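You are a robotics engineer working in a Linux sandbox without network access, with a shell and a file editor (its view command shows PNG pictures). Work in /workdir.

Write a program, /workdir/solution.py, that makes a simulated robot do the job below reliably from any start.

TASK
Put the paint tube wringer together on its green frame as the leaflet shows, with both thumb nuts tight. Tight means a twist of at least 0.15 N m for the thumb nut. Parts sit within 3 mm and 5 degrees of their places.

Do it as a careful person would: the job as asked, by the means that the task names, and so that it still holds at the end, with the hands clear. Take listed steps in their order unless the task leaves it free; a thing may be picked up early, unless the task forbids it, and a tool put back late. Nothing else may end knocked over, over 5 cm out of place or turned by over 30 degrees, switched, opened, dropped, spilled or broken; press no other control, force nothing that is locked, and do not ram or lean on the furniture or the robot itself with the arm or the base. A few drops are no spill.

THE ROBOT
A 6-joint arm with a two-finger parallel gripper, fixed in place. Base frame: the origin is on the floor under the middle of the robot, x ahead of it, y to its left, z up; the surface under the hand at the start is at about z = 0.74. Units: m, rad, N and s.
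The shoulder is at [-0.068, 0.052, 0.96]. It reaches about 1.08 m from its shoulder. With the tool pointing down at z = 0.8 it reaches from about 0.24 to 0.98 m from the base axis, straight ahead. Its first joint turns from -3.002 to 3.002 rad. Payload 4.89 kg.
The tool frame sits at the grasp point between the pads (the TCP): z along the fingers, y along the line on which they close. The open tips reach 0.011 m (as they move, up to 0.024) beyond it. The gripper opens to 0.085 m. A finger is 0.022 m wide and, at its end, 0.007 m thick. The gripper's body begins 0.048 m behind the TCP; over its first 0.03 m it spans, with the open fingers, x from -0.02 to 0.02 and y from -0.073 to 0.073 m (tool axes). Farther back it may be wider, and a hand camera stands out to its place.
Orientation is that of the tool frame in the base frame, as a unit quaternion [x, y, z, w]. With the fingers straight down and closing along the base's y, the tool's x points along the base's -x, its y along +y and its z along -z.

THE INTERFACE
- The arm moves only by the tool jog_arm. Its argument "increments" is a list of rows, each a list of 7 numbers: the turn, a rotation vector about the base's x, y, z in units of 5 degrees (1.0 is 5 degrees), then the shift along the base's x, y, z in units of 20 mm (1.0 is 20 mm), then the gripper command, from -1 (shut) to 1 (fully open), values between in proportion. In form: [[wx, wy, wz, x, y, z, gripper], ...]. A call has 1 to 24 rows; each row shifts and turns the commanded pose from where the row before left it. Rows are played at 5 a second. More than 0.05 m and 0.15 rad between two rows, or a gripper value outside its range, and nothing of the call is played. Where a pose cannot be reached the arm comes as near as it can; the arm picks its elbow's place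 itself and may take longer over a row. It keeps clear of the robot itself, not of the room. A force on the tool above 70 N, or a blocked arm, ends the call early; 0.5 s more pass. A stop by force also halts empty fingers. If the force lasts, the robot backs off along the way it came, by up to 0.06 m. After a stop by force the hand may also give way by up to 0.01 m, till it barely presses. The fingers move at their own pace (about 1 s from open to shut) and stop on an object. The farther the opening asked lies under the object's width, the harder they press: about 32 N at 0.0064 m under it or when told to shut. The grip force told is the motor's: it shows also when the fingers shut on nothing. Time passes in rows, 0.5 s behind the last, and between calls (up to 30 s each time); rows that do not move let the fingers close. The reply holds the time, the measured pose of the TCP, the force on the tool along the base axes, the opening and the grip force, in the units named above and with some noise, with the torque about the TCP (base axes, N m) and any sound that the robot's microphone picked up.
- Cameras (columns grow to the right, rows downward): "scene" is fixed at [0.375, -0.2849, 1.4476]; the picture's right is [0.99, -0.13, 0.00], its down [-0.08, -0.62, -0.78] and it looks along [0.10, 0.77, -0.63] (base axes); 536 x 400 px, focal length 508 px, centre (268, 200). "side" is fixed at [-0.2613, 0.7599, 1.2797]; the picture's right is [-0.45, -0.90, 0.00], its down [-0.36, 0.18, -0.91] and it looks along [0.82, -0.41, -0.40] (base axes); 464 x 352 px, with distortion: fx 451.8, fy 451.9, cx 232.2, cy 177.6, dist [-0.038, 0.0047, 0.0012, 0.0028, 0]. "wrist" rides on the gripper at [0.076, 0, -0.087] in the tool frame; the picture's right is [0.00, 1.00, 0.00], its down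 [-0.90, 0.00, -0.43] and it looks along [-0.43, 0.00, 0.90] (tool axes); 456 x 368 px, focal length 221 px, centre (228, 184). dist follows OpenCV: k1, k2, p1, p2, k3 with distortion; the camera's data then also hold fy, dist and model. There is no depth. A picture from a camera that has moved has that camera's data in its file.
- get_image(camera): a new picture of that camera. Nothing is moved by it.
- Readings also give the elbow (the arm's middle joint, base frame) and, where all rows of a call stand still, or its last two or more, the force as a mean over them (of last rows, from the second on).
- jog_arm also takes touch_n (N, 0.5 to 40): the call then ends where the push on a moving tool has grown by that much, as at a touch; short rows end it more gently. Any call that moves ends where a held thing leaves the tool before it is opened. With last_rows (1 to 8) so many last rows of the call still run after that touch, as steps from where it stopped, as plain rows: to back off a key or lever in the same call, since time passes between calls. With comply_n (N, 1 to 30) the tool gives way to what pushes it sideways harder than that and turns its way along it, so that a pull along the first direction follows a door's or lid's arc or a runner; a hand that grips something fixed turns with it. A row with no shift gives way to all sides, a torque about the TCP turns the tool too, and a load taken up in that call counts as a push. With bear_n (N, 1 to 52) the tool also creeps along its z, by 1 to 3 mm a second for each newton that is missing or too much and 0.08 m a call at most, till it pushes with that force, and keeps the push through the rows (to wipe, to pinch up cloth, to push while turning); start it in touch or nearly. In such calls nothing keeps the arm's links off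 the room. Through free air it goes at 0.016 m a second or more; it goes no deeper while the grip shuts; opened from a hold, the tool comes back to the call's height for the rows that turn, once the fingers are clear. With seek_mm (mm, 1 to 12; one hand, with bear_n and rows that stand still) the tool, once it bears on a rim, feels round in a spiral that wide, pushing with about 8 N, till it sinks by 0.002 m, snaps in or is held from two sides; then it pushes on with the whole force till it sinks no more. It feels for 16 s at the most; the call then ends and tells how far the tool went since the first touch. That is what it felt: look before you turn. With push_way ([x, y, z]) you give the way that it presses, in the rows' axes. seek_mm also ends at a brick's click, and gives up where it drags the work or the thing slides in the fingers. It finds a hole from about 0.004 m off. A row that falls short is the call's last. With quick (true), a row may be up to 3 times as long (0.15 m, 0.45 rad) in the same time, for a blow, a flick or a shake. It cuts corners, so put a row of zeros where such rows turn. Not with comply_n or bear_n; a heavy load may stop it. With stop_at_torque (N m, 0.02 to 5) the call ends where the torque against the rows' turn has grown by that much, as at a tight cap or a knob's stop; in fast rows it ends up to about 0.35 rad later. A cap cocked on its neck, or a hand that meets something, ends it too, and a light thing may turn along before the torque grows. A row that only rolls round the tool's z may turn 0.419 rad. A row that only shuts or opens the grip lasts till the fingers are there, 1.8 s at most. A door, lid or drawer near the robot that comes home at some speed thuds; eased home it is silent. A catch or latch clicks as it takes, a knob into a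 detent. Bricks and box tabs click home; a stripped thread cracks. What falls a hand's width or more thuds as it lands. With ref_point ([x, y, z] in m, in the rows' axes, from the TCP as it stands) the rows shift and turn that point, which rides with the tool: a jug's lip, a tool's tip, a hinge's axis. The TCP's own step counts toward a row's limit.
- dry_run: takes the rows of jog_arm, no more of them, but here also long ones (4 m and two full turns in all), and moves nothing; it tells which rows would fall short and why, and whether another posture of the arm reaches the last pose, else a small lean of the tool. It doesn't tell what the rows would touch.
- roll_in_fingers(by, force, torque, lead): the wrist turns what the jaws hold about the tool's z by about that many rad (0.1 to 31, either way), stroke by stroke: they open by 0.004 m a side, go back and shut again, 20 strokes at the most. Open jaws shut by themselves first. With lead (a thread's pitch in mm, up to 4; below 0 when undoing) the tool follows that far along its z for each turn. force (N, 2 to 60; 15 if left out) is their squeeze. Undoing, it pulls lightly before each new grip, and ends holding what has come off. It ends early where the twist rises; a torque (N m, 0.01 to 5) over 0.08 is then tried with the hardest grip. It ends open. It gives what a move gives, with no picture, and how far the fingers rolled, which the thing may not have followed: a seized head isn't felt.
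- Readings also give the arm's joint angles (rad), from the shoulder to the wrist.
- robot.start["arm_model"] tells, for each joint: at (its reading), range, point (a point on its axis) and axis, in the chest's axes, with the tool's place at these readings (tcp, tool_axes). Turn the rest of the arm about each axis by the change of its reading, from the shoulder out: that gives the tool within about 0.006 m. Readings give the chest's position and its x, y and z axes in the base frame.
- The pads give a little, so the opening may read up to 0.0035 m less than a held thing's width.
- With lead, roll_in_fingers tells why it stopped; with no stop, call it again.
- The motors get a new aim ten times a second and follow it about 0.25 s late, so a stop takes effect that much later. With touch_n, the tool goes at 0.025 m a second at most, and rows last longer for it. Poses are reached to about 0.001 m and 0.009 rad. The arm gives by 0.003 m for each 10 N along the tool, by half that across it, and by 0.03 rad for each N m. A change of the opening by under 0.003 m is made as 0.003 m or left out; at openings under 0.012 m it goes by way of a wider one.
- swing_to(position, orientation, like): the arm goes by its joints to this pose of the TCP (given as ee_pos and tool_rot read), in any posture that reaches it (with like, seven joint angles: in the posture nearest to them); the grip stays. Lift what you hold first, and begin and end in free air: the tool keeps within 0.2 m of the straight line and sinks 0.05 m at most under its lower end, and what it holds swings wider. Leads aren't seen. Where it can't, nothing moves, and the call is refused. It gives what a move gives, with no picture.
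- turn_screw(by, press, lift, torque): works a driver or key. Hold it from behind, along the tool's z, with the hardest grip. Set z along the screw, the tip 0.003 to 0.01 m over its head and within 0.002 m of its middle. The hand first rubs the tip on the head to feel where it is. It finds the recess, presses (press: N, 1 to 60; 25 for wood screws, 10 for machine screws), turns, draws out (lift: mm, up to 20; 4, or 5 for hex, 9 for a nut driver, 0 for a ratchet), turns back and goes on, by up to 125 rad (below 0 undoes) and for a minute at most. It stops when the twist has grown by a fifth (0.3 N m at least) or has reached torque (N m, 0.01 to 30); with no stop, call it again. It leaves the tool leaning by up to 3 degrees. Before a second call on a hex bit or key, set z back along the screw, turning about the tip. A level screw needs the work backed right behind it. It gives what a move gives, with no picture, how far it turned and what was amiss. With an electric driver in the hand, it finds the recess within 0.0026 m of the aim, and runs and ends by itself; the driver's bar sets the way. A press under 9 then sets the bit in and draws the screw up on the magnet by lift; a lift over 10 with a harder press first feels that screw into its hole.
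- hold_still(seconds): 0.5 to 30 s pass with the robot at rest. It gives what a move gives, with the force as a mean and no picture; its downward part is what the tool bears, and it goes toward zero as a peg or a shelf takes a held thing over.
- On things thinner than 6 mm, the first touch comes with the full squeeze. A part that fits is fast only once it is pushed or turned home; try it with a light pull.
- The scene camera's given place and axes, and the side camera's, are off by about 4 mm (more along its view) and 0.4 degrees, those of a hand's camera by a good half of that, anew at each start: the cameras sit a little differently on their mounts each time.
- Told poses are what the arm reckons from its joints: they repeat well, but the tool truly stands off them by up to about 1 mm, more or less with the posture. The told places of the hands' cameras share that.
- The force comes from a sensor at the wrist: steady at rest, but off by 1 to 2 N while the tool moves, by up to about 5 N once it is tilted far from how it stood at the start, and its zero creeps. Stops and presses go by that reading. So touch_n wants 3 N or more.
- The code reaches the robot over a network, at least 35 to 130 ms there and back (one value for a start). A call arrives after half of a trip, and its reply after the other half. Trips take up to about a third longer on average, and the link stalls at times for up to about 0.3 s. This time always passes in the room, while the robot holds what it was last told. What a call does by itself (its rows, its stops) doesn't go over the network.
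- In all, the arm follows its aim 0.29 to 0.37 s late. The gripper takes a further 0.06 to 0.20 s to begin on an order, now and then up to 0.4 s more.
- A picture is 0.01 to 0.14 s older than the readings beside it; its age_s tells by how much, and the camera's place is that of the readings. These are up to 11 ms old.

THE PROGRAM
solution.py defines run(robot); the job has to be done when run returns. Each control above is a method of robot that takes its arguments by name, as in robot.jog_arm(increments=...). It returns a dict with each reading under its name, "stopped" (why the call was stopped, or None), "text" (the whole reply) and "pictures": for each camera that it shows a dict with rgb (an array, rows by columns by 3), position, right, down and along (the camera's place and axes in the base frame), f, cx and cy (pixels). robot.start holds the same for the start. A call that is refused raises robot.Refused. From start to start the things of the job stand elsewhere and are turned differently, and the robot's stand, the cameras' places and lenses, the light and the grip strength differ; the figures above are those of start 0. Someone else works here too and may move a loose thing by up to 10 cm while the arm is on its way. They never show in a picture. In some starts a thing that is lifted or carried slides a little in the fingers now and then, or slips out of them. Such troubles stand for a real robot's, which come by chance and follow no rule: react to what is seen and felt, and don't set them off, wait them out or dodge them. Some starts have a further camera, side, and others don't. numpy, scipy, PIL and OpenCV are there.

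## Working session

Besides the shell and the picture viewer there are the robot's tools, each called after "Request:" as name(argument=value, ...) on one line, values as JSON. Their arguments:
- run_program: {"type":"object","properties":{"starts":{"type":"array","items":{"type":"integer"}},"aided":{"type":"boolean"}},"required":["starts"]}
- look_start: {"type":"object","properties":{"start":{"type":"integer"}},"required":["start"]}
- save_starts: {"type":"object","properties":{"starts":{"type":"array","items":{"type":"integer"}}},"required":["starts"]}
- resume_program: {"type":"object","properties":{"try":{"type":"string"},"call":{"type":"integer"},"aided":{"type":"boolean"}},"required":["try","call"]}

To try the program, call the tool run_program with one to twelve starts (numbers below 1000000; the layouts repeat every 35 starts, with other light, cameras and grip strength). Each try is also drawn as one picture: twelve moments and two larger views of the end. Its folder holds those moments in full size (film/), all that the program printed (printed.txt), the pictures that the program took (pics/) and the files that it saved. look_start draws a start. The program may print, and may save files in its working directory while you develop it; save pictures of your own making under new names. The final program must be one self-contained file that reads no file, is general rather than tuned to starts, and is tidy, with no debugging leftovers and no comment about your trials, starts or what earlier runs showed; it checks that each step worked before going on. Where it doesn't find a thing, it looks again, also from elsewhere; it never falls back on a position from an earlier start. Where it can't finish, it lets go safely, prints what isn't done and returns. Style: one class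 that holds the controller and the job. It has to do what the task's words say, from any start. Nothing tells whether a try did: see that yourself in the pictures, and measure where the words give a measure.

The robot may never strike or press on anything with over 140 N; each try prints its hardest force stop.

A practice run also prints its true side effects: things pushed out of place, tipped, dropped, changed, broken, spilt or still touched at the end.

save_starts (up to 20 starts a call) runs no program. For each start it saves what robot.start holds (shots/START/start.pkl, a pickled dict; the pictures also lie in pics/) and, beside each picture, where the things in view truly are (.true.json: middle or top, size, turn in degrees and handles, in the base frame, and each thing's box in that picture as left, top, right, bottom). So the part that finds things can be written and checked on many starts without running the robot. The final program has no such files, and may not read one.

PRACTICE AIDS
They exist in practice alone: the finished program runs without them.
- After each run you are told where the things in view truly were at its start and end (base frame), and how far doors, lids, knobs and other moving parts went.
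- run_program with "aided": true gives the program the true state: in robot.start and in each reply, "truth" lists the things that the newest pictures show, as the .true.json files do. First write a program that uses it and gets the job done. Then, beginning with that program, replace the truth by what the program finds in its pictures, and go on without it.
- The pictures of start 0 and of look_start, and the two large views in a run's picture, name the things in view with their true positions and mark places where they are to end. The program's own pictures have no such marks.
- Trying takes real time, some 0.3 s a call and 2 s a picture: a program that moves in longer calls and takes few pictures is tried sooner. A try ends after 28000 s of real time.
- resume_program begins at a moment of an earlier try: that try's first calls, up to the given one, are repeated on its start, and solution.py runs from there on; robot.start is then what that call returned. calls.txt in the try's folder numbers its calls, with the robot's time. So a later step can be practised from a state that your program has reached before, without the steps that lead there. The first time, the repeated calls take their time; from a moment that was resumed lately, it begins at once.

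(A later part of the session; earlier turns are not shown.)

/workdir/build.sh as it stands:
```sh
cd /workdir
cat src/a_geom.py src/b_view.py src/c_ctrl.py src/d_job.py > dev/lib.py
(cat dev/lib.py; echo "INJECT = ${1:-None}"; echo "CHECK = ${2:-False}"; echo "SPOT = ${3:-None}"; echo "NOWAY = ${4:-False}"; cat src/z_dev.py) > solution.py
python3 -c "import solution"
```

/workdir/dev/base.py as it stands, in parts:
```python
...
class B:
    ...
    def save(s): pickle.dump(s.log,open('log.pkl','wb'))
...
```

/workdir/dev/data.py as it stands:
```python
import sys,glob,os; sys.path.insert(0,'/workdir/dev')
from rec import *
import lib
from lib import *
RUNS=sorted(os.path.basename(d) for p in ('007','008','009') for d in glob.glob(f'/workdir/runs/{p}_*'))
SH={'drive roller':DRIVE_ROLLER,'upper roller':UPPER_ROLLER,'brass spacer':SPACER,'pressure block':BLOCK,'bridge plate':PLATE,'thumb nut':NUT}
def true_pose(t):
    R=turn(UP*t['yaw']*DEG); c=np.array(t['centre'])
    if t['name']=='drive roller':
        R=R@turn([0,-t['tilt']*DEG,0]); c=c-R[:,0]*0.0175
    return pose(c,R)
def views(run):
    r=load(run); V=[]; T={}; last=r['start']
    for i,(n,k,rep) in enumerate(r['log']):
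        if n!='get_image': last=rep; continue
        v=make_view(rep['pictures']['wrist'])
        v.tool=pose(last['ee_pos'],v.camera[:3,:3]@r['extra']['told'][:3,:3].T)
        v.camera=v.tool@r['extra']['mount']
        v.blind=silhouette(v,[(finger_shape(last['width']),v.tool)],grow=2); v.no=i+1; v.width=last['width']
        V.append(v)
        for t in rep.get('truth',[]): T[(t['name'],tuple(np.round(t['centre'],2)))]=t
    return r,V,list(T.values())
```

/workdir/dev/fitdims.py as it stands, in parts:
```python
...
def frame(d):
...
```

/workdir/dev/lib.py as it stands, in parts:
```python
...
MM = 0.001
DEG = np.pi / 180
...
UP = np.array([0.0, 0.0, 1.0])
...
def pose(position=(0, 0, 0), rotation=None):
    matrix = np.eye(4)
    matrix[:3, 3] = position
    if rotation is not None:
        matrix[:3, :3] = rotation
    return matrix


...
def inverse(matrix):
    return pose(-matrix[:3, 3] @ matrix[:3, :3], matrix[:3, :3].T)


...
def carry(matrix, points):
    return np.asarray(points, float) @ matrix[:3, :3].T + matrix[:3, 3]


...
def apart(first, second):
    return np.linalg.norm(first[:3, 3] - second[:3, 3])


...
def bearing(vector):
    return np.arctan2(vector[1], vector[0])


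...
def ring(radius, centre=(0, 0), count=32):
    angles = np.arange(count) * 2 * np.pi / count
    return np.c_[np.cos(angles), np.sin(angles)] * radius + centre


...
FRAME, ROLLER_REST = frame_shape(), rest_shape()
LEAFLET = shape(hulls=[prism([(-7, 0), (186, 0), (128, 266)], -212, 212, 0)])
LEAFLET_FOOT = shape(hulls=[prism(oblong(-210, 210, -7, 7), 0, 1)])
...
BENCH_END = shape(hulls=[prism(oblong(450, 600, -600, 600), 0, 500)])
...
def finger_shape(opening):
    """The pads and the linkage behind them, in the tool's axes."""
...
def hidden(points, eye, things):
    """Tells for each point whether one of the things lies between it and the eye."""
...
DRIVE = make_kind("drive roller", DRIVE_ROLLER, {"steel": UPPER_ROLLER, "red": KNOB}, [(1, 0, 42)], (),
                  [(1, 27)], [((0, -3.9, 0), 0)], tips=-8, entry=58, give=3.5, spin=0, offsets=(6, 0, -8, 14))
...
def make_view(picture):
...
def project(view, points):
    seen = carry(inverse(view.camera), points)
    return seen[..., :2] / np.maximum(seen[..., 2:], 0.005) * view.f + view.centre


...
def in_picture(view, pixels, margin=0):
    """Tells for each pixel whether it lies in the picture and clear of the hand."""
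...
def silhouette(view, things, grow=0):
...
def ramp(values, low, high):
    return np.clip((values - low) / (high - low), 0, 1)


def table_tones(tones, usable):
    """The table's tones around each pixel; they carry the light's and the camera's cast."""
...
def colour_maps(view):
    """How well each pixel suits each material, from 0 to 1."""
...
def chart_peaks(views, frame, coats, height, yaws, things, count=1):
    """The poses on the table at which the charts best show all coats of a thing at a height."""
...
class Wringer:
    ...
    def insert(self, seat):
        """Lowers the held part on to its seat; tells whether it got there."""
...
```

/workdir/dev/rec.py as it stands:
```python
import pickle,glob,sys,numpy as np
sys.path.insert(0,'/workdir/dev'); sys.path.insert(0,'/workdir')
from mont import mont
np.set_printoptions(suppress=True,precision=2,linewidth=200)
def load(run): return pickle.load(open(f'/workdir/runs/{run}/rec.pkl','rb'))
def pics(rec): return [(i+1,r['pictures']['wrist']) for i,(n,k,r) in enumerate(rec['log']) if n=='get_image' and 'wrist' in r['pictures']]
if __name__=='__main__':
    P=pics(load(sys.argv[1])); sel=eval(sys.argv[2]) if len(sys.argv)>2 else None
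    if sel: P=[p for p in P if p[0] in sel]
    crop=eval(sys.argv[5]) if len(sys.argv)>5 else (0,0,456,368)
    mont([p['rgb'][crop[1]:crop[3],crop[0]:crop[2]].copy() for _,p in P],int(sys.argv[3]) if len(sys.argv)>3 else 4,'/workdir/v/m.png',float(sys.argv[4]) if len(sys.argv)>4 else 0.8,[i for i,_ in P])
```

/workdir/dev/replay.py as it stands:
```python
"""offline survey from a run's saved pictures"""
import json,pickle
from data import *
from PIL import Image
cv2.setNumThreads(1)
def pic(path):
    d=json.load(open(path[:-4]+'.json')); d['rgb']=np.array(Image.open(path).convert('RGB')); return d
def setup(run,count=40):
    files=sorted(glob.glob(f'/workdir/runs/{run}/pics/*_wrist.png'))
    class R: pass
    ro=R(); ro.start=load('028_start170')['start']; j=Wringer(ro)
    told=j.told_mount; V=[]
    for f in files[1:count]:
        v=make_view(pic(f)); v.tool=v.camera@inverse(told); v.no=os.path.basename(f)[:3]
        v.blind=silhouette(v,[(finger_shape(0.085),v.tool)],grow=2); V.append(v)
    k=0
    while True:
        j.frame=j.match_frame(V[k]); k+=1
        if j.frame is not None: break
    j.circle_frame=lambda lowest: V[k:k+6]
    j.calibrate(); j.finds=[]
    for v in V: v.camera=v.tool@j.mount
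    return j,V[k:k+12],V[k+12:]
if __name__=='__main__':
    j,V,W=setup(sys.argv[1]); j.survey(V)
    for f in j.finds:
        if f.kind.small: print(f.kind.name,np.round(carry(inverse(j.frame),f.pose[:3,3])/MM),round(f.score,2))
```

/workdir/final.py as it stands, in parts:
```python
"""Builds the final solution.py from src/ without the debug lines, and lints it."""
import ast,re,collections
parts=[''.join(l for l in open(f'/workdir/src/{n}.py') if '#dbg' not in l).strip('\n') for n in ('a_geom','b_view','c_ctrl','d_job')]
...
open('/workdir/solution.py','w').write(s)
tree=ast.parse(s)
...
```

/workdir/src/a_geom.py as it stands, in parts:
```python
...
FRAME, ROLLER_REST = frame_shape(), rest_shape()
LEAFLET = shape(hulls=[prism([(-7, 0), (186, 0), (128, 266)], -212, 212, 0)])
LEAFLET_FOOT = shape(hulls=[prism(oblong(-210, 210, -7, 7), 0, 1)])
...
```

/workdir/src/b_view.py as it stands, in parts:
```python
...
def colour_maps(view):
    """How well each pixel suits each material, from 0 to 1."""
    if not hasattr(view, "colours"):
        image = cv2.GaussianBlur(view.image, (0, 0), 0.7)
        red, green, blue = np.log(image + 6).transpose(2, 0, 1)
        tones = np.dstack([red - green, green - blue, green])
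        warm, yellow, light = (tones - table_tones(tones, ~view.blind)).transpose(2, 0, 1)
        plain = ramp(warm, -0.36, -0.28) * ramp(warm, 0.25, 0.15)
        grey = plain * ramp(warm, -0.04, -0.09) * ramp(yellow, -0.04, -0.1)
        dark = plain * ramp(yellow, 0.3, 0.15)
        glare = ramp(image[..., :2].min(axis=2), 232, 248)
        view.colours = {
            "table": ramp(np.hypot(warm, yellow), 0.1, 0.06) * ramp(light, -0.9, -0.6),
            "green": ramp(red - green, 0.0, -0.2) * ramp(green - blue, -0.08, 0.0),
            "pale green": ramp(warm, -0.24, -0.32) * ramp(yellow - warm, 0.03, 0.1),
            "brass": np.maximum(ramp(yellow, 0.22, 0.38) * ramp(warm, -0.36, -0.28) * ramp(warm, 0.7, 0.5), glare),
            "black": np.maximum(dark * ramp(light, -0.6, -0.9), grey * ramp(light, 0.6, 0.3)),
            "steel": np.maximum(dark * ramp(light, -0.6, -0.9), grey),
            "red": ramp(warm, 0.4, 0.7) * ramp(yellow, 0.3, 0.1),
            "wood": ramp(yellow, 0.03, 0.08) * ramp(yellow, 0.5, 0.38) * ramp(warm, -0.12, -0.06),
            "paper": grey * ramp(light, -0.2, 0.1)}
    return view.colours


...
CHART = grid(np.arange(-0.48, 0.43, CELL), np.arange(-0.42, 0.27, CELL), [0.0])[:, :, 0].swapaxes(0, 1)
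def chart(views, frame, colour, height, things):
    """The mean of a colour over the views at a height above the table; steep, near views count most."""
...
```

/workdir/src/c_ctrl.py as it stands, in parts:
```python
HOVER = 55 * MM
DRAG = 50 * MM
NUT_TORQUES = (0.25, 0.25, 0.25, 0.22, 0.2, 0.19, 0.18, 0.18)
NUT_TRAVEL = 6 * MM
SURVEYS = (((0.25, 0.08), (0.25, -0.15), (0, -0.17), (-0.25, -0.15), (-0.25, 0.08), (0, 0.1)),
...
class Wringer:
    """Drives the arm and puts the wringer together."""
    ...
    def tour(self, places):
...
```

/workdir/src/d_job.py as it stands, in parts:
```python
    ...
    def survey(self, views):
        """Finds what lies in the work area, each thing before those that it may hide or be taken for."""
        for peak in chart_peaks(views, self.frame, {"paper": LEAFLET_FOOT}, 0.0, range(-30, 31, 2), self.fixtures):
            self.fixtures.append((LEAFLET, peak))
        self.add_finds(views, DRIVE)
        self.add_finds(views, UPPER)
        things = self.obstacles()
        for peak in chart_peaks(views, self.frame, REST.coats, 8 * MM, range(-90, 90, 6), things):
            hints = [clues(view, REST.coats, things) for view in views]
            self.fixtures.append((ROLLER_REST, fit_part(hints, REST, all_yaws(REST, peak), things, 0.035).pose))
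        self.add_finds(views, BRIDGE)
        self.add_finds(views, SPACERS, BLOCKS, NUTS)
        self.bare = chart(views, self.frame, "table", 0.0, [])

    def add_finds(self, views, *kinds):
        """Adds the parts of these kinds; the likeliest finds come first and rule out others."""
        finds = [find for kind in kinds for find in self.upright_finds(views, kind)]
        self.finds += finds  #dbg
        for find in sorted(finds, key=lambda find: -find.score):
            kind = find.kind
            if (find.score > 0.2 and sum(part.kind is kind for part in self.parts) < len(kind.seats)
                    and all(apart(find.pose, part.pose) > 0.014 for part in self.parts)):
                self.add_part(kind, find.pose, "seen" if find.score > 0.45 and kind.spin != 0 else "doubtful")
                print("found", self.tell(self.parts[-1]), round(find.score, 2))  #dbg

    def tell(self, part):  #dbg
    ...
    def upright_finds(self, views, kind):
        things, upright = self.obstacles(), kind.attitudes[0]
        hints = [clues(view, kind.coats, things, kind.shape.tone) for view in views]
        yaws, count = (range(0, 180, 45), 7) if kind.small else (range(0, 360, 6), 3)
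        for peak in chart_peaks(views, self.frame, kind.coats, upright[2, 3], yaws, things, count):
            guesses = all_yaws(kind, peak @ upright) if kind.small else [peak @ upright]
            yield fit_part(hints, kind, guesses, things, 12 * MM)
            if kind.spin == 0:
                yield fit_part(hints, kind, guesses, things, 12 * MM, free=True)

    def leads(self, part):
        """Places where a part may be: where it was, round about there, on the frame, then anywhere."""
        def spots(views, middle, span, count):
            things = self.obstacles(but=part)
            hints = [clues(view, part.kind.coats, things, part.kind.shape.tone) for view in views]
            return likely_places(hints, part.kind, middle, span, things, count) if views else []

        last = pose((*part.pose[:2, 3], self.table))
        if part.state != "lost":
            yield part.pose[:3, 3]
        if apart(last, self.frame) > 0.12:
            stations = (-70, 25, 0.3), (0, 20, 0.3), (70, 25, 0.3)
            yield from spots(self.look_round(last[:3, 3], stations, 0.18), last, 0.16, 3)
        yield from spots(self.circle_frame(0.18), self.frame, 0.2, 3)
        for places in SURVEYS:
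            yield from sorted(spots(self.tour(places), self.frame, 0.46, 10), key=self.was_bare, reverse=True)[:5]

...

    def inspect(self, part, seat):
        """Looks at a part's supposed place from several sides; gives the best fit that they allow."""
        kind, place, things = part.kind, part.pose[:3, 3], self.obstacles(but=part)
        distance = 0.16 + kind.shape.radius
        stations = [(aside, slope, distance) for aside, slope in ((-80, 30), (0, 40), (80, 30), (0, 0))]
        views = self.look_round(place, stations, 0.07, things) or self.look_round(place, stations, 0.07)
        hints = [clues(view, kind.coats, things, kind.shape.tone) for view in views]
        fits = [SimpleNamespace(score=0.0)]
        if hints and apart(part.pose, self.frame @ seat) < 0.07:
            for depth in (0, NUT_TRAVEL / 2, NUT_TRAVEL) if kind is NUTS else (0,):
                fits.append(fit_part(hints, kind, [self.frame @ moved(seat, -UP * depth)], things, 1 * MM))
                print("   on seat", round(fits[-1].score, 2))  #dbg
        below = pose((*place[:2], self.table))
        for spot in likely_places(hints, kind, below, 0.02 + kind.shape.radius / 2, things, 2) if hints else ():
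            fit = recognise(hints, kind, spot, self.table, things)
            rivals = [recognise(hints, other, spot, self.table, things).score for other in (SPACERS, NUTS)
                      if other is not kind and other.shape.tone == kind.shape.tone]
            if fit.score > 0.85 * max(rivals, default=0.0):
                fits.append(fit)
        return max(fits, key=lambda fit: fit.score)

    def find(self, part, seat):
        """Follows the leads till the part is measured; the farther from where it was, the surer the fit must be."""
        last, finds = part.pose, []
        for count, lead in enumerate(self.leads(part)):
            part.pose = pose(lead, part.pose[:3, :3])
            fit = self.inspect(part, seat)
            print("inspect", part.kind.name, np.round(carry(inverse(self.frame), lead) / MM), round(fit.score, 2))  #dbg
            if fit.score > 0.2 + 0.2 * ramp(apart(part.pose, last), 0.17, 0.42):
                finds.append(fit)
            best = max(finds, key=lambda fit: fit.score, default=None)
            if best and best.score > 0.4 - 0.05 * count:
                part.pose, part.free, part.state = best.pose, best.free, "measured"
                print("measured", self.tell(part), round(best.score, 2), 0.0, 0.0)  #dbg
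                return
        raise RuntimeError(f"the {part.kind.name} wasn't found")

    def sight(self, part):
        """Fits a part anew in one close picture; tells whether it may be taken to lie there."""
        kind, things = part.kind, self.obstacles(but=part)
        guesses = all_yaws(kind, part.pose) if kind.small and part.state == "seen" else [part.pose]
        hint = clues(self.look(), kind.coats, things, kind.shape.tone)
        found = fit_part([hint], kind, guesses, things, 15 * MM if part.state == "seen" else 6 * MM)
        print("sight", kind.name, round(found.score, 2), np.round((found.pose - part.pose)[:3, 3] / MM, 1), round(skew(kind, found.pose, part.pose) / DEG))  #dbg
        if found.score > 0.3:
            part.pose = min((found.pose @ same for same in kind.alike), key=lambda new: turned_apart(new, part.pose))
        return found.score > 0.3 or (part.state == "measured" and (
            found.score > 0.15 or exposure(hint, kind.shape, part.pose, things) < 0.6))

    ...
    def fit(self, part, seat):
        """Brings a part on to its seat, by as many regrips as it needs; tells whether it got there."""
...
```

View /workdir/v/m.png

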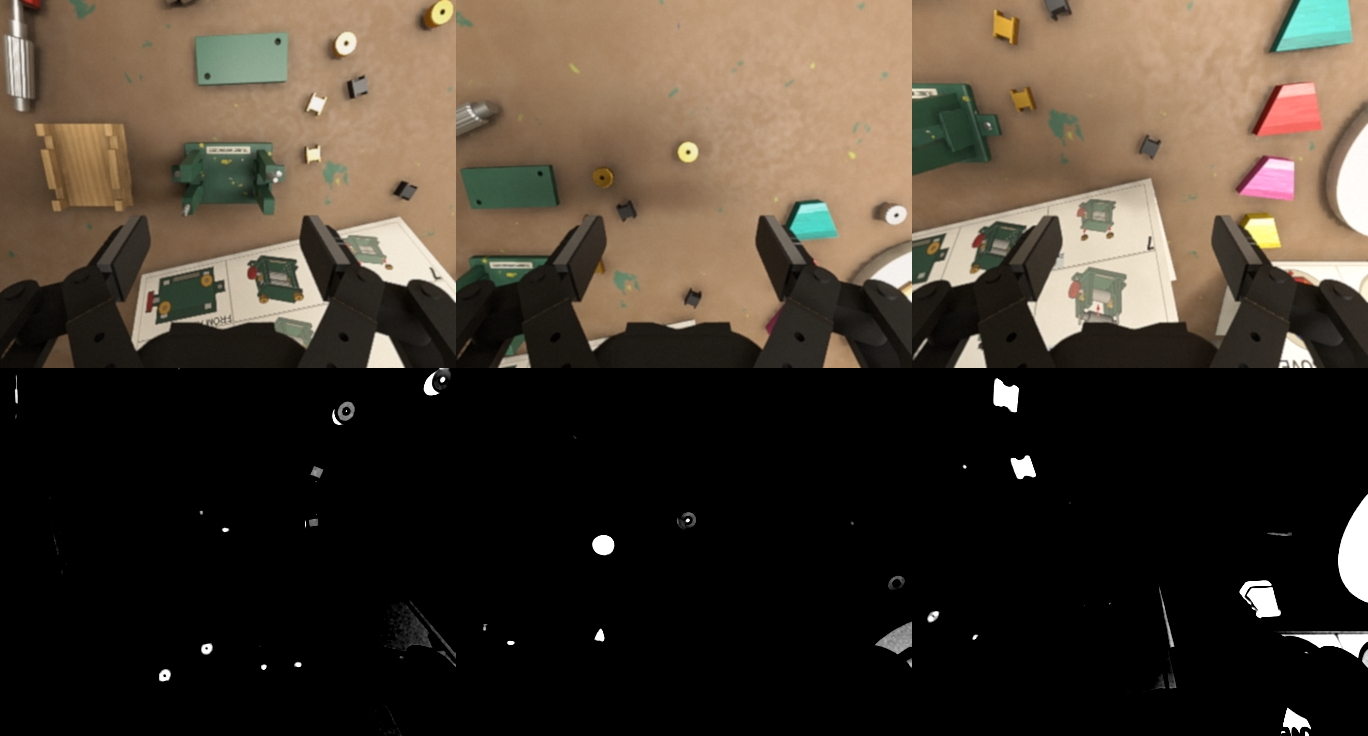

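```bash
cd /workdir/dev && cat > t13.py <<'E'
from data import *
import pickle
cv2.setNumThreads(1)
S=[]
runs=[os.path.basename(d) for d in sorted(glob.glob('/workdir/runs/0[012]*_start*')) if os.path.exists(d+'/rec.pkl') and os.path.basename(d)>='008' and os.path.basename(d)<'029']
done=set()
for run in runs[::-1]:
    n=run.split('start')[1]
    if n in done or n=='154': continue
    r=load(run); r['log']=r['log'][:26]; F=r['extra']['frame']; T={}
    for _,_,rep in r['log']:
        for t in rep.get('truth',[]): T[(t['name'],tuple(np.round(t['centre'],2)))]=t
    if not T: continue
    done.add(n)
    things=[(FRAME,F)]+[(SH[t['name']],true_pose(t)) for t in T.values() if t['name'] in SH]
    last=r['start']
    for i,(nm,k,rep) in enumerate(r['log']):
        if nm!='get_image': last=rep; continue
        v=make_view(rep['pictures']['wrist']); v.tool=pose(last['ee_pos'],v.camera[:3,:3]@r['extra']['told'][:3,:3].T); v.camera=v.tool@r['extra']['mount']
        v.blind=silhouette(v,[(finger_shape(last['width']),v.tool)],grow=2)
        image = cv2.GaussianBlur(v.image, (0, 0), 0.7); red, green, blue = np.log(image + 6).transpose(2, 0, 1)
        tones = np.dstack([red - green, green - blue, green]); rel=tones-table_tones(tones,~v.blind)
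        def add(tag,pts):
            px=project(v,pts); ok=in_picture(v,px,4); ok[ok]=~hidden(pts[ok]+UP*0.001,v.camera[:3,3],things)
            for c,rr in px[ok].round().astype(int): S.append((int(n),tag,*rel[rr,c],*image[rr,c]))
        for t in T.values():
            if t['name']=='brass spacer': add(0,carry(true_pose(t),np.c_[ring(3,count=4),[6]*4]*MM))
            if t['name']=='thumb nut': add(0,carry(true_pose(t),np.c_[ring(8,count=4),[8]*4]*MM))
            if t['name']=='bridge plate': add(1,carry(true_pose(t),np.c_[ring(18,count=4),[5]*4]*MM))
            if t['name']=='pressure block': add(4,carry(true_pose(t),np.c_[ring(3,count=4),[7]*4]*MM))
            if t['name']=='roller rest': add(2,carry(pose(t['centre']),np.c_[ring(25,count=6),[-7]*6]*MM))
        add(3,carry(F,np.c_[np.random.uniform(-.33,.33,40),np.random.uniform(-.33,.1,40),np.zeros(40)]))
np.save('/tmp/tones.npy',np.array(S)); print(len(done),len(S))
E
python3 t13.py; python3 - <<'E'
import sys; sys.path.insert(0,'/workdir/dev')
from data import *
S=np.load('/tmp/tones.npy'); n,tag,warm,yellow,light,R,G,B=S.T
base=ramp(yellow, 0.22, 0.38) * ramp(warm, -0.36, -0.28) * ramp(warm, 0.7, 0.5); lo=np.minimum(R,G)
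old=np.maximum(base,ramp(lo,232,248))
print('brass mean',old[tag==0].mean())
for k in np.unique(n):
    m=(tag==0)&(n==k); bad=m&(old<0.6)
    if old[m].mean()<0.9: print(int(k),round(old[m].mean(),2),bad.sum(),'/',m.sum(),'lo',np.percentile(lo[bad],[10,50,90]).round(),'light',np.percentile(light[bad],[10,50,90]).round(2),'warm',np.percentile(warm[bad],[10,50,90]).round(2),'yel',np.percentile(yellow[bad],[10,50,90]).round(2))
for t,name in enumerate(('brass','plate','wood','table','block')):
    m=tag==t; print(name,m.sum(),'lo',np.percentile(lo[m],[50,90,99]).round(),'light',np.percentile(light[m],[50,90,99]).round(2))
E
```

```text
52 23400
brass mean 0.9194275456730702
1 0.79 24 / 114 lo [227. 229. 237.] light [0.64 0.71 0.73] warm [-0.19 -0.19 -0.16] yel [-0.19  0.13  0.28]
8 0.88 15 / 115 lo [229. 232. 240.] light [0.54 0.55 0.67] warm [-0.2  -0.19 -0.17] yel [-0.27 -0.26  0.05]
9 0.8 22 / 92 lo [219. 234. 238.] light [0.57 0.6  0.71] warm [-0.21 -0.2  -0.14] yel [-0.22 -0.03  0.29]
13 0.77 26 / 96 lo [214. 233. 239.] light [0.45 0.48 0.59] warm [-0.16 -0.15 -0.14] yel [-0.17 -0.11  0.23]
16 0.86 11 / 113 lo [236. 239. 241.] light [0.54 0.58 0.66] warm [-0.15 -0.14 -0.13] yel [-0.14  0.01  0.25]
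27 0.9 21 / 163 lo [228. 235. 240.] light [0.47 0.5  0.8 ] warm [-0.17 -0.16 -0.16] yel [-0.22 -0.19  0.17]
77 0.89 15 / 113 lo [221. 235. 241.] light [0.42 0.45 0.48] warm [-0.15 -0.14 -0.12] yel [-0.14 -0.14  0.3 ]
120 0.84 16 / 99 lo [215. 220. 224.] light [0.59 0.65 0.69] warm [-0.16 -0.16 -0.16] yel [-0.15 -0.07  0.05]
121 0.59 49 / 106 lo [222. 233. 239.] light [0.53 0.56 0.62] warm [-0.16 -0.16 -0.15] yel [-0.2  -0.17  0.19]
125 0.76 30 / 115 lo [223. 227. 238.] light [0.45 0.52 0.61] warm [-0.19 -0.18 -0.16] yel [-0.23 -0.15  0.12]
126 0.68 43 / 130 lo [204. 213. 221.] light [0.6  0.66 0.75] warm [-0.19 -0.19 -0.17] yel [-0.24 -0.15  0.23]
136 0.74 30 / 103 lo [226. 230. 238.] light [0.47 0.54 0.65] warm [-0.17 -0.15 -0.12] yel [-0.22  0.19  0.31]
141 0.64 43 / 108 lo [216. 231. 239.] light [0.54 0.62 0.7 ] warm [-0.18 -0.17 -0.16] yel [-0.19  0.01  0.26]
147 0.73 30 / 108 lo [230. 235. 238.] light [0.48 0.53 0.59] warm [-0.18 -0.17 -0.16] yel [-0.22 -0.2   0.26]
brass 5960 lo [175. 254. 255.] light [0.32 0.6  0.75]
plate 1437 lo [ 86. 142. 179.] light [0.07 0.25 0.36]
wood 2217 lo [149. 179. 209.] light [0.4  0.52 0.6 ]
table 10840 lo [122. 160. 188.] light [0.01 0.06 0.49]
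block 2946 lo [ 80. 128. 155.] light [-0.42 -0.07  0.02]
```

```bash
cd /workdir/dev && python3 - <<'E'
from data import *
S=np.load('/tmp/tones.npy'); n,tag,warm,yellow,light,R,G,B=S.T
base=ramp(yellow, 0.22, 0.38) * ramp(warm, -0.36, -0.28) * ramp(warm, 0.7, 0.5); lo=np.minimum(R,G)
old=np.maximum(base,ramp(lo,232,248))
def ev(name,v):
    print(name,[round(v[tag==t].mean(),3) for t in range(5)],'worst starts',np.sort([v[(tag==0)&(n==k)].mean() for k in np.unique(n)])[:5].round(2),'worst wood',np.sort([v[(tag==2)&(n==k)].mean() for k in np.unique(n[tag==2])])[-3:].round(2))
ev('old',old)
for a,b in ((185,205),(170,195),(195,215)):
  for l0,l1 in ((0.25,0.4),(0.32,0.45)):
    g=ramp(light,l0,l1)*ramp(warm,-0.07,-0.12)*ramp(lo,a,b)
    ev(f'{a} {l0}',np.maximum(old,g)); ev('  alone',np.maximum(base,g))
ev('plain abs',np.maximum(base,ramp(lo,200,220)*ramp(warm,-0.05,-0.1)))
m=(tag==2)&(lo>185); print('wood',np.percentile(warm[m],[1,10,50]).round(2)); m=(tag==3)&(lo>185); print('table',m.sum(),np.percentile(warm[m],[1,10,50,90]).round(2),np.percentile(light[m],[1,10,50,90]).round(2))
m=(tag==0)&(lo>240); print('bright',np.percentile(warm[m],[1,10,50,90,99]).round(2),np.percentile(light[m],[1,10,50,90]).round(2))
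E
```

```text
old [np.float64(0.919), np.float64(0.0), np.float64(0.001), np.float64(0.001), np.float64(0.0)] worst starts [0.59 0.64 0.68 0.73 0.74] worst wood [0.   0.02 0.02]
185 0.25 [np.float64(0.997), np.float64(0.0), np.float64(0.001), np.float64(0.002), np.float64(0.0)] worst starts [0.98 0.98 0.99 0.99 0.99] worst wood [0.   0.02 0.03]
  alone [np.float64(0.984), np.float64(0.0), np.float64(0.001), np.float64(0.002), np.float64(0.0)] worst starts [0.77 0.8  0.88 0.97 0.98] worst wood [0.   0.02 0.03]
185 0.32 [np.float64(0.996), np.float64(0.0), np.float64(0.001), np.float64(0.002), np.float64(0.0)] worst starts [0.97 0.98 0.98 0.98 0.99] worst wood [0.   0.02 0.03]
  alone [np.float64(0.969), np.float64(0.0), np.float64(0.001), np.float64(0.002), np.float64(0.0)] worst starts [0.63 0.7  0.75 0.92 0.92] worst wood [0.   0.02 0.02]
170 0.25 [np.float64(0.997), np.float64(0.003), np.float64(0.001), np.float64(0.002), np.float64(0.0)] worst starts [0.98 0.98 0.99 0.99 0.99] worst wood [0.   0.02 0.03]
  alone [np.float64(0.984), np.float64(0.003), np.float64(0.001), np.float64(0.002), np.float64(0.0)] worst starts [0.77 0.8  0.88 0.97 0.98] worst wood [0.   0.02 0.03]
170 0.32 [np.float64(0.996), np.float64(0.001), np.float64(0.001), np.float64(0.002), np.float64(0.0)] worst starts [0.97 0.98 0.98 0.98 0.99] worst wood [0.   0.02 0.03]
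  alone [np.float64(0.97), np.float64(0.001), np.float64(0.001), np.float64(0.002), np.float64(0.0)] worst starts [0.63 0.7  0.75 0.92 0.92] worst wood [0.   0.02 0.02]
195 0.25 [np.float64(0.995), np.float64(0.0), np.float64(0.001), np.float64(0.002), np.float64(0.0)] worst starts [0.93 0.98 0.98 0.99 0.99] worst wood [0.   0.02 0.03]
  alone [np.float64(0.982), np.float64(0.0), np.float64(0.001), np.float64(0.002), np.float64(0.0)] worst starts [0.77 0.8  0.88 0.93 0.97] worst wood [0.   0.02 0.03]
195 0.32 [np.float64(0.995), np.float64(0.0), np.float64(0.001), np.float64(0.002), np.float64(0.0)] worst starts [0.93 0.97 0.98 0.98 0.98] worst wood [0.   0.02 0.03]
  alone [np.float64(0.968), np.float64(0.0), np.float64(0.001), np.float64(0.002), np.float64(0.0)] worst starts [0.63 0.7  0.75 0.92 0.92] worst wood [0.   0.02 0.02]
plain abs [np.float64(0.992), np.float64(0.0), np.float64(0.002), np.float64(0.002), np.float64(0.0)] worst starts [0.88 0.95 0.97 0.98 0.98] worst wood [0.   0.02 0.07]
wood [-0.08 -0.03 -0.  ]
table 139 [-0.15 -0.04 -0.01  0.  ] [-0.02  0.01  0.05  0.54]
bright [-0.23 -0.21 -0.17 -0.14 -0.09] [0.29 0.4  0.52 0.67]
```

```bash
cd /workdir && grep -E "\] inspect" runs/0{16,17,18,19,20,21,22,25,26,27,28,29}*/notes.txt | awk '$NF>0.1 && $NF<0.4' | sed 's/runs.//; s/.notes.txt//' | grep -v start154 | cut -c1-120
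```

```text
018_start11:[34] inspect drive roller [ 250. -176.   16.] 0.39
018_start23:[151] inspect upper roller [ 91. -25.  13.] 0.36
018_start23:[172] inspect upper roller [ 85. -40.   6.] 0.32
018_start23:[185] inspect upper roller [ 89. -23.  13.] 0.37
018_start23:[206] inspect upper roller [ 85. -40.   6.] 0.32
018_start23:[219] inspect upper roller [102. -55.  13.] 0.33
018_start23:[240] inspect upper roller [ 80. -50.   6.] 0.35
018_start23:[263] inspect upper roller [ 80. -36.  13.] 0.33
018_start23:[284] inspect upper roller [ 80. -45.   6.] 0.34
019_start1:[58] inspect drive roller [124. -66.   6.] 0.37
019_start1:[66] inspect drive roller [  4. -37.  21.] 0.12
019_start1:[300] inspect upper roller [  27. -234.   10.] 0.39
019_start1:[314] inspect upper roller [  24. -230.    6.] 0.38
019_start1:[345] inspect upper roller [-10. -65.   6.] 0.37
019_start1:[353] inspect upper roller [-75. -65.   6.] 0.34
019_start2:[66] inspect drive roller [-15. -50.  21.] 0.39
021_start19:[171] inspect pressure block [-134.   39.    7.] 0.3
025_start120:[459] inspect upper roller [27.  9. 71.] 0.23
025_start120:[1094] inspect upper roller [35.  0. 76.] 0.25
025_start120:[1102] inspect upper roller [ -5. -35.  21.] 0.27
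025_start120:[1110] inspect upper roller [-70.   0.  16.] 0.2
026_start125:[56] inspect drive roller [-216. -252.   19.] 0.36
026_start125:[70] inspect drive roller [-216. -245.    6.] 0.36
026_start125:[165] inspect upper roller [   2. -116.   28.] 0.37
026_start125:[186] inspect upper roller [   5. -115.   16.] 0.35
026_start137:[96] inspect brass spacer [-389.  159.   11.] 0.28
028_start147:[334] inspect pressure block [-20. -35.  21.] 0.18
028_start147:[342] inspect pressure block [ 10. -35.  21.] 0.15
028_start147:[350] inspect pressure block [-10. -20.  81.] 0.22
028_start170:[181] inspect brass spacer [-405.  130.    6.] 0.29
028_start170:[189] inspect brass spacer [-435.  155.    6.] 0.3
028_start170:[197] inspect brass spacer [-455.  175.    6.] 0.35
```

```bash
cd /workdir && cp -r src old/src_v3 && python3 - <<'E'
p='src/b_view.py'; s=open(p).read()
old='''        glare = ramp(image[..., :2].min(axis=2), 232, 248)
'''
new='''        shine = image[..., :2].min(axis=2)
        glare = np.maximum(ramp(shine, 232, 248),
                           ramp(shine, 180, 200) * ramp(light, 0.25, 0.4) * ramp(warm, -0.07, -0.12))
'''
assert old in s; s=s.replace(old,new); open(p,'w').write(s)
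p='src/c_ctrl.py'; s=open(p).read()
s=s.replace('''DRAG = 50 * MM
''','''DRAG = 50 * MM
WORK_RADIUS = 0.38
'''); open(p,'w').write(s)
p='src/d_job.py'; s=open(p).read()
def rep(old,new):
    global s
    assert s.count(old)==1,old; s=s.replace(old,new)
rep('''        self.bare = chart(views, self.frame, "table", 0.0, [])
''','')
rep('''be taken for."""
''','''be taken for."""
        self.bare = chart(views, self.frame, "table", 0.0, [])
''')
rep('''    def add_finds(self, views, *kinds):''','''    def least_score(self, place):
        """The score that a find at a place needs: what has lain far off all along likely belongs to another job."""
        near = np.linalg.norm(carry(self.frame, CHART)[..., :2] - place[:2], axis=2) < 0.01
        new = near.any() and self.bare[near].mean() > 0.6
        return 0.2 if new or np.linalg.norm(place - self.frame[:3, 3]) < WORK_RADIUS else 0.5

    def add_finds(self, views, *kinds):''')
rep('''            if (find.score > 0.2 and sum(part.kind is kind for part in self.parts) < len(kind.seats)
''','''            if (find.score > self.least_score(find.pose[:3, 3])
                    and sum(part.kind is kind for part in self.parts) < len(kind.seats)
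''')
rep('(range(0, 180, 45), 7)','(range(0, 180, 45), 12)')
rep(s[s.index('            yield from sorted(spots(self.tour'):s.index('    def inspect(')],'''            yield from sorted(spots(self.tour(places), self.frame, 0.46, 10), key=self.least_score)[:6]

''')
rep('fits = [SimpleNamespace(score=0.0)]','fits = [SimpleNamespace(pose=part.pose, score=0.0)]')
rep('''            if fit.score > 0.85 * max(rivals, default=0.0):
''','''            if fit.score > max([self.least_score(fit.pose[:3, 3])] + [0.85 * rival for rival in rivals]):
''')
rep('fits = [SimpleNamespace(pose=part.pose, score=0.0)]','fits = [SimpleNamespace(score=0.0)]')
rep(s[s.index('    def find(self, part, seat):'):s.index('    def sight(self, part):')],'''    def find(self, part, seat):
        """Follows the leads till the part is measured; a weak fit counts only where no lead gives a better one."""
        best = SimpleNamespace(score=0.0)
        for count, lead in enumerate(self.leads(part)):
            part.pose = pose(lead, part.pose[:3, :3])
            best = max(best, self.inspect(part, seat), key=lambda fit: fit.score)
            print("inspect", part.kind.name, np.round(carry(inverse(self.frame), lead) / MM), round(best.score, 2))  #dbg
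            if best.score > max(0.3, 0.4 - 0.05 * count):
                break
        if best.score < 0.2:
            raise RuntimeError(f"the {part.kind.name} wasn't found")
        part.pose, part.free, part.state = best.pose, best.free, "measured"
        print("measured", self.tell(part), round(best.score, 2), 0.0, 0.0)  #dbg

''')
open(p,'w').write(s)
E
sh build.sh; cd dev; python3 replay.py 030_start1016 | grep found
cat > t14.py <<'E'
from data import *
import io,contextlib,time
cv2.setNumThreads(1)
runs=[os.path.basename(d) for d in sorted(glob.glob('/workdir/runs/0[012]*_start*')) if os.path.exists(d+'/rec.pkl') and os.path.basename(d)>='014']
pick={}
for run in runs: pick[run.split('start')[1]]=run
class R: pass
for run in sorted(pick.values())[int(sys.argv[1])::2]:
    r=load(run); r['log']=r['log'][:32]; ro=R(); ro.start=r['start']; j=Wringer(ro); F=j.frame=r['extra']['frame']; j.table=F[2,3]; j.finds=[]
    j.fixtures=[(FRAME,F),(BENCH_END,F)]
    stop=[int(l[1:l.index(']')]) for l in open(f'/workdir/runs/{run}/notes.txt') if '] found' in l][0]
    V=[]; T={}; last=r['start']
    for i,(n,k,rep) in enumerate(r['log'][:stop]):
        if n!='get_image': last=rep; continue
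        v=make_view(rep['pictures']['wrist']); v.tool=pose(last['ee_pos'],v.camera[:3,:3]@r['extra']['told'][:3,:3].T); v.camera=v.tool@r['extra']['mount']
        v.blind=silhouette(v,[(finger_shape(last['width']),v.tool)],grow=2); V.append(v)
        for t in rep.get('truth',[]):
            if t['name'] in SH: T[(t['name'],tuple(np.round(t['centre'],2)))]=t
    t0=time.process_time()
    with contextlib.redirect_stdout(io.StringIO()): j.survey(V[-12:])
    def right(f): return any(t['name']==f.kind.name and np.linalg.norm(carry(f.pose,(0.0175*(f.kind is DRIVE),0,0))-t['centre'])<0.008 for t in T.values())
    good=[f for f in j.finds if right(f) and f.kind.small]; bad=[f for f in j.finds if not right(f) and f.kind.small and f.score>j.least_score(f.pose[:3,3]) and all(apart(f.pose,g.pose)>0.014 for g in good)]
    print(run,len(j.parts),'ok',sum(right(p) for p in j.parts),'min true',round(min(f.score for f in good),2),'false',[(f.kind.name[:5],*np.round(carry(inverse(F),f.pose[:3,3])[:2]/MM).tolist(),round(float(f.score),2)) for f in bad],round(time.process_time()-t0),flush=True)
E
timeout 570 python3 t14.py 0 > /tmp/o1 & timeout 570 python3 t14.py 1 > /tmp/o2; wait; cat /tmp/o1 /tmp/o2
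```

```text
found drive roller [ 258.9 -138.7   15.2] x[-0.25 -0.97  0.07] z[0.02 0.07 1.  ] doubtful  0.45
found upper roller [  27.  -237.5   13.3] x[-0.94 -0.35  0.  ] z[0. 0. 1.] doubtful  0.36
found bridge plate [ -17.5 -148.8    4.7] x[1.   0.04 0.  ] z[0. 0. 1.] seen  0.75
found brass spacer [-119.2  -28.1    6.1] x[-0.99 -0.16  0.  ] z[0. 0. 1.] seen  0.63
found thumb nut [-144.8 -164.3    8.1] x[ 0.71  0.7  -0.  ] z[0. 0. 1.] seen  0.57
found pressure block [-170.  -116.     6.9] x[0.94 0.34 0.  ] z[0. 0. 1.] doubtful  0.44
found brass spacer [-117.   -94.3    5.9] x[-0.95  0.32  0.  ] z[0. 0. 1.] doubtful  0.42
found pressure block [-263.7   26.5    7.1] x[-0.95  0.31  0.  ] z[0. 0. 1.] doubtful  0.39
found thumb nut [-255.1 -196.9    8.1] x[ 0.71  0.7  -0.  ] z[0. 0. 1.] doubtful  0.37
Still running in the background as job /tmp/bash_jobs.1000/14e81b03dfc0 (pid 8499).
```

```bash
cat /tmp/o1 /tmp/o2 | cut -c1-200
```

```text
015_start7 9 ok 9 min true 0.59 false [] 35
015_start9 9 ok 9 min true 0.62 false [] 39
018_start11 9 ok 9 min true 0.52 false [] 46
018_start27 9 ok 9 min true 0.69 false [('brass', -230.0, 241.0, 0.29), ('brass', -229.0, 187.0, 0.38), ('thumb', -226.0, 185.0, 0.21)] 44
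019_start0 9 ok 9 min true 0.67 false [] 45
019_start2 9 ok 9 min true 0.6 false [('press', -70.0, -1.0, 0.21)] 47
020_start12 9 ok 9 min true 0.53 false [] 39
020_start5 9 ok 8 min true 0.66 false [] 37
022_start54 9 ok 9 min true 0.61 false [('press', 282.0, -55.0, 0.22)] 36
025_start109 9 ok 9 min true 0.6 false [] 43
025_start113 9 ok 9 min true 0.58 false [] 39
025_start118 9 ok 9 min true 0.58 false [] 48
025_start121 9 ok 9 min true 0.57 false [] 41
015_start8 9 ok 9 min true 0.51 false [] 36
017_start10 9 ok 9 min true 0.5 false [] 44
018_start23 9 ok 9 min true 0.65 false [('press', -70.0, -1.0, 0.24)] 43
018_start33 9 ok 9 min true 0.6 false [] 39
019_start1 9 ok 9 min true 0.51 false [('press', 274.0, -132.0, 0.21)] 43
019_start4 9 ok 9 min true 0.65 false [('press', -71.0, -2.0, 0.23)] 36
020_start3 9 ok 9 min true 0.68 false [] 42
020_start6 9 ok 9 min true 0.49 false [] 44
022_start77 9 ok 9 min true 0.61 false [] 38
025_start111 9 ok 9 min true 0.68 false [] 42
025_start114 9 ok 9 min true 0.6 false [] 37
025_start119 9 ok 9 min true 0.56 false [] 41
025_start123 9 ok 9 min true 0.67 false [] 35
026_start126 9 ok 9 min true 0.53 false [] 39
```

```bash
cd /workdir/dev && cat > t15.py <<'E'
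from data import *
import io,contextlib
cv2.setNumThreads(1)
class R: pass
tiles=[]
for run in sys.argv[1:]:
    r=load(run); r['log']=r['log'][:32]; ro=R(); ro.start=r['start']; j=Wringer(ro); F=j.frame=r['extra']['frame']; j.table=F[2,3]; j.finds=[]
    j.fixtures=[(FRAME,F),(BENCH_END,F)]
    stop=[int(l[1:l.index(']')]) for l in open(f'/workdir/runs/{run}/notes.txt') if '] found' in l][0]
    V=[]; last=r['start']; L=None
    for i,(n,k,rep) in enumerate(r['log'][:stop]):
        if n!='get_image': last=rep; continue
        v=make_view(rep['pictures']['wrist']); v.tool=pose(last['ee_pos'],v.camera[:3,:3]@r['extra']['told'][:3,:3].T); v.camera=v.tool@r['extra']['mount']
        v.blind=silhouette(v,[(finger_shape(last['width']),v.tool)],grow=2); V.append(v)
        for t in rep.get('truth',[]):
            if t['name']=='leaflet' and abs(carry(inverse(F),t['centre'])[0])<0.3: L=t
    V=V[-12:]
    for peak in chart_peaks(V, F, {"paper": LEAFLET_FOOT}, 0.0, range(-30, 31, 2), j.fixtures):
        j.fixtures.append((LEAFLET, peak))
    if L:
        c=carry(inverse(peak),L['centre']); print(run,np.round(c/MM), round((L['yaw']-bearing(peak[:,0])/DEG+90)%180-90,1))
    if len(sys.argv)<4:
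        for v in (V[3],V[6],V[10]):
            im=v.image[...,::-1].copy(); m=silhouette(v,[(LEAFLET,peak)]); im[m]=im[m]*0.6+(90,0,0); tiles.append(np.vstack([im,np.dstack([colour_maps(v)['brass']*255]*3)]))
if tiles: cv2.imwrite('/workdir/v/m.png',np.uint8(np.hstack(tiles)))
E
python3 t15.py 018_start27; python3 t15.py $(cd ../runs; ls -d 02[5-9]_* 018_* 019_*) | tr '\n' ';'
```

```text
018_start27 [-10.  85. 132.] -1.1
018_start11 [  1.  86. 132.] -1.1;018_start23 [  2.  86. 133.] -0.9;018_start27 [-10.  85. 132.] -1.1;018_start33 [  2.  84. 132.] 1.0;019_start0 [ -0.  86. 133.] -0.1;019_start1 [  1.  85. 132.] -0.0;019_start2 [ -2.  86. 133.] 0.0;019_start4 [ -1.  85. 133.] -0.9;025_start109 [  2.  85. 134.] -1.2;025_start111 [ -1.  85. 133.] -0.1;025_start113 [  0.  85. 133.] -1.1;025_start114 [ -0.  84. 133.] -0.0;025_start118 [ -1.  85. 132.] 0.1;025_start119 [  4.  87. 133.] 1.1;025_start120 [  1.  86. 133.] -0.9;025_start121 [ -1.  86. 132.] 0.0;025_start123 [  2.  86. 133.] -0.2;026_start125 [  1.  85. 133.] -1.0;026_start126 [  1.  85. 133.] -0.8;026_start129 [ -2.  86. 133.] 0.1;026_start131 [-10.  84. 134.] -1.2;026_start133 [  0.  85. 133.] -0.1;026_start135 [  0.  86. 133.] -1.2;026_start136 [  5.  87. 133.] 0.7;026_start137 [  0.  85. 133.] -0.1;026_start155 [  1.  85. 132.] -0.9;027_start120 [  1.  86. 133.] -0.8;027_start155 [  1.  85. 133.] -0.9;028_start141 [  3.  86. 132.] -0.2;028_start147 [ -2.  85. 133.] 0.1;028_start154 [ -1.  86. 132.] -1.2;028_start170 [  9.  84. 133.] 0.9;029_start154 [-10.  86. 134.] -0.9;029_start170 [ -5.  85. 133.] 1.0;
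```

View /workdir/v/m.png

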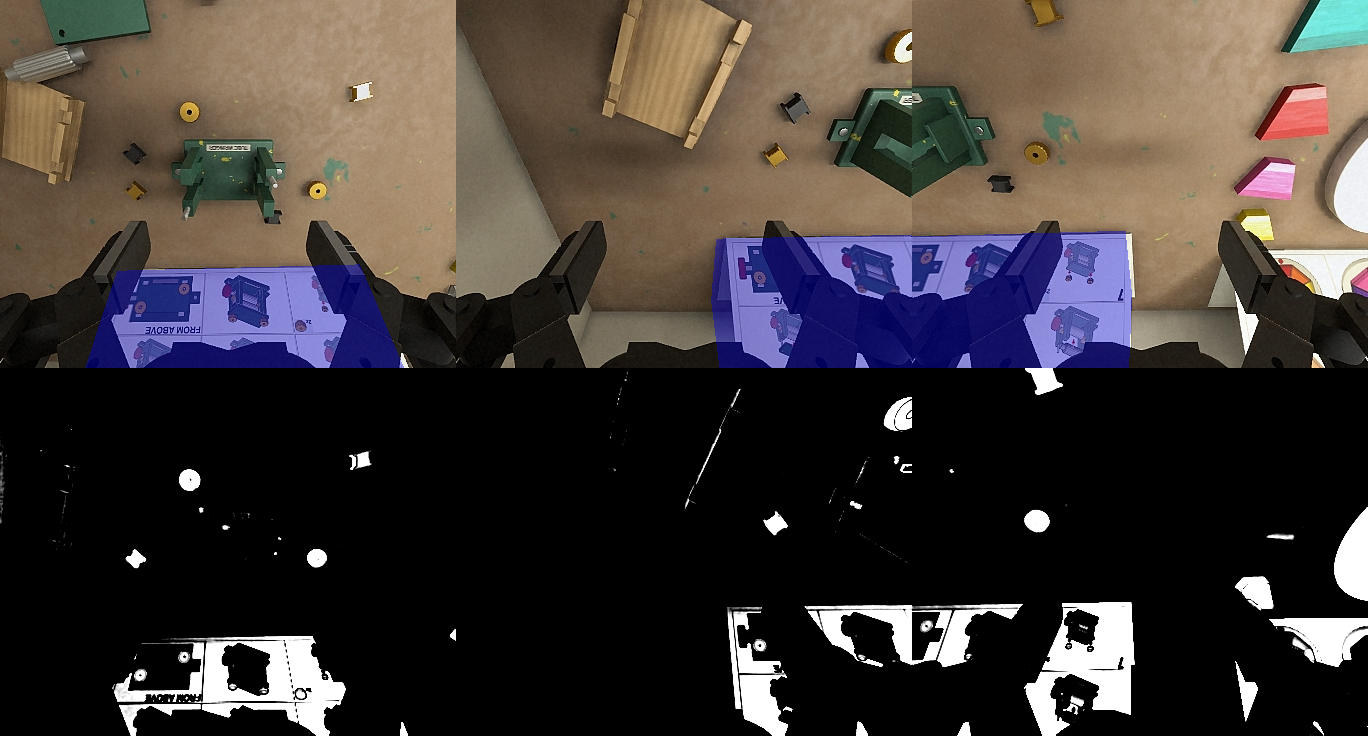

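```bash
cd /workdir && sed -i 's/(128, 266)\], -212, 212, 0)/(128, 266)], -224, 224, 0)/' src/a_geom.py && sh build.sh && cd dev && sed 's/for run in sorted(pick.values())\[int(sys.argv\[1\])::2\]:/for run in sys.argv[1:]:/' t14.py > t16.py && (python3 t16.py 018_start27 029_start170 026_start125 > /tmp/o1 & python3 t16.py 026_start131 029_start154 020_start5 > /tmp/o2; wait; cat /tmp/o1 /tmp/o2); cd ..; python3 final.py | grep -v "kw once"
```

```text
018_start27 9 ok 9 min true 0.69 false [] 44
029_start170 9 ok 9 min true 0.65 false [] 43
026_start125 9 ok 9 min true 0.53 false [] 42
026_start131 9 ok 9 min true 0.45 false [] 42
029_start154 9 ok 9 min true 0.55 false [] 43
020_start5 9 ok 8 min true 0.66 false [] 34
unused in search {'score'}
unused def __init__
1568 lines; prints: 3
```

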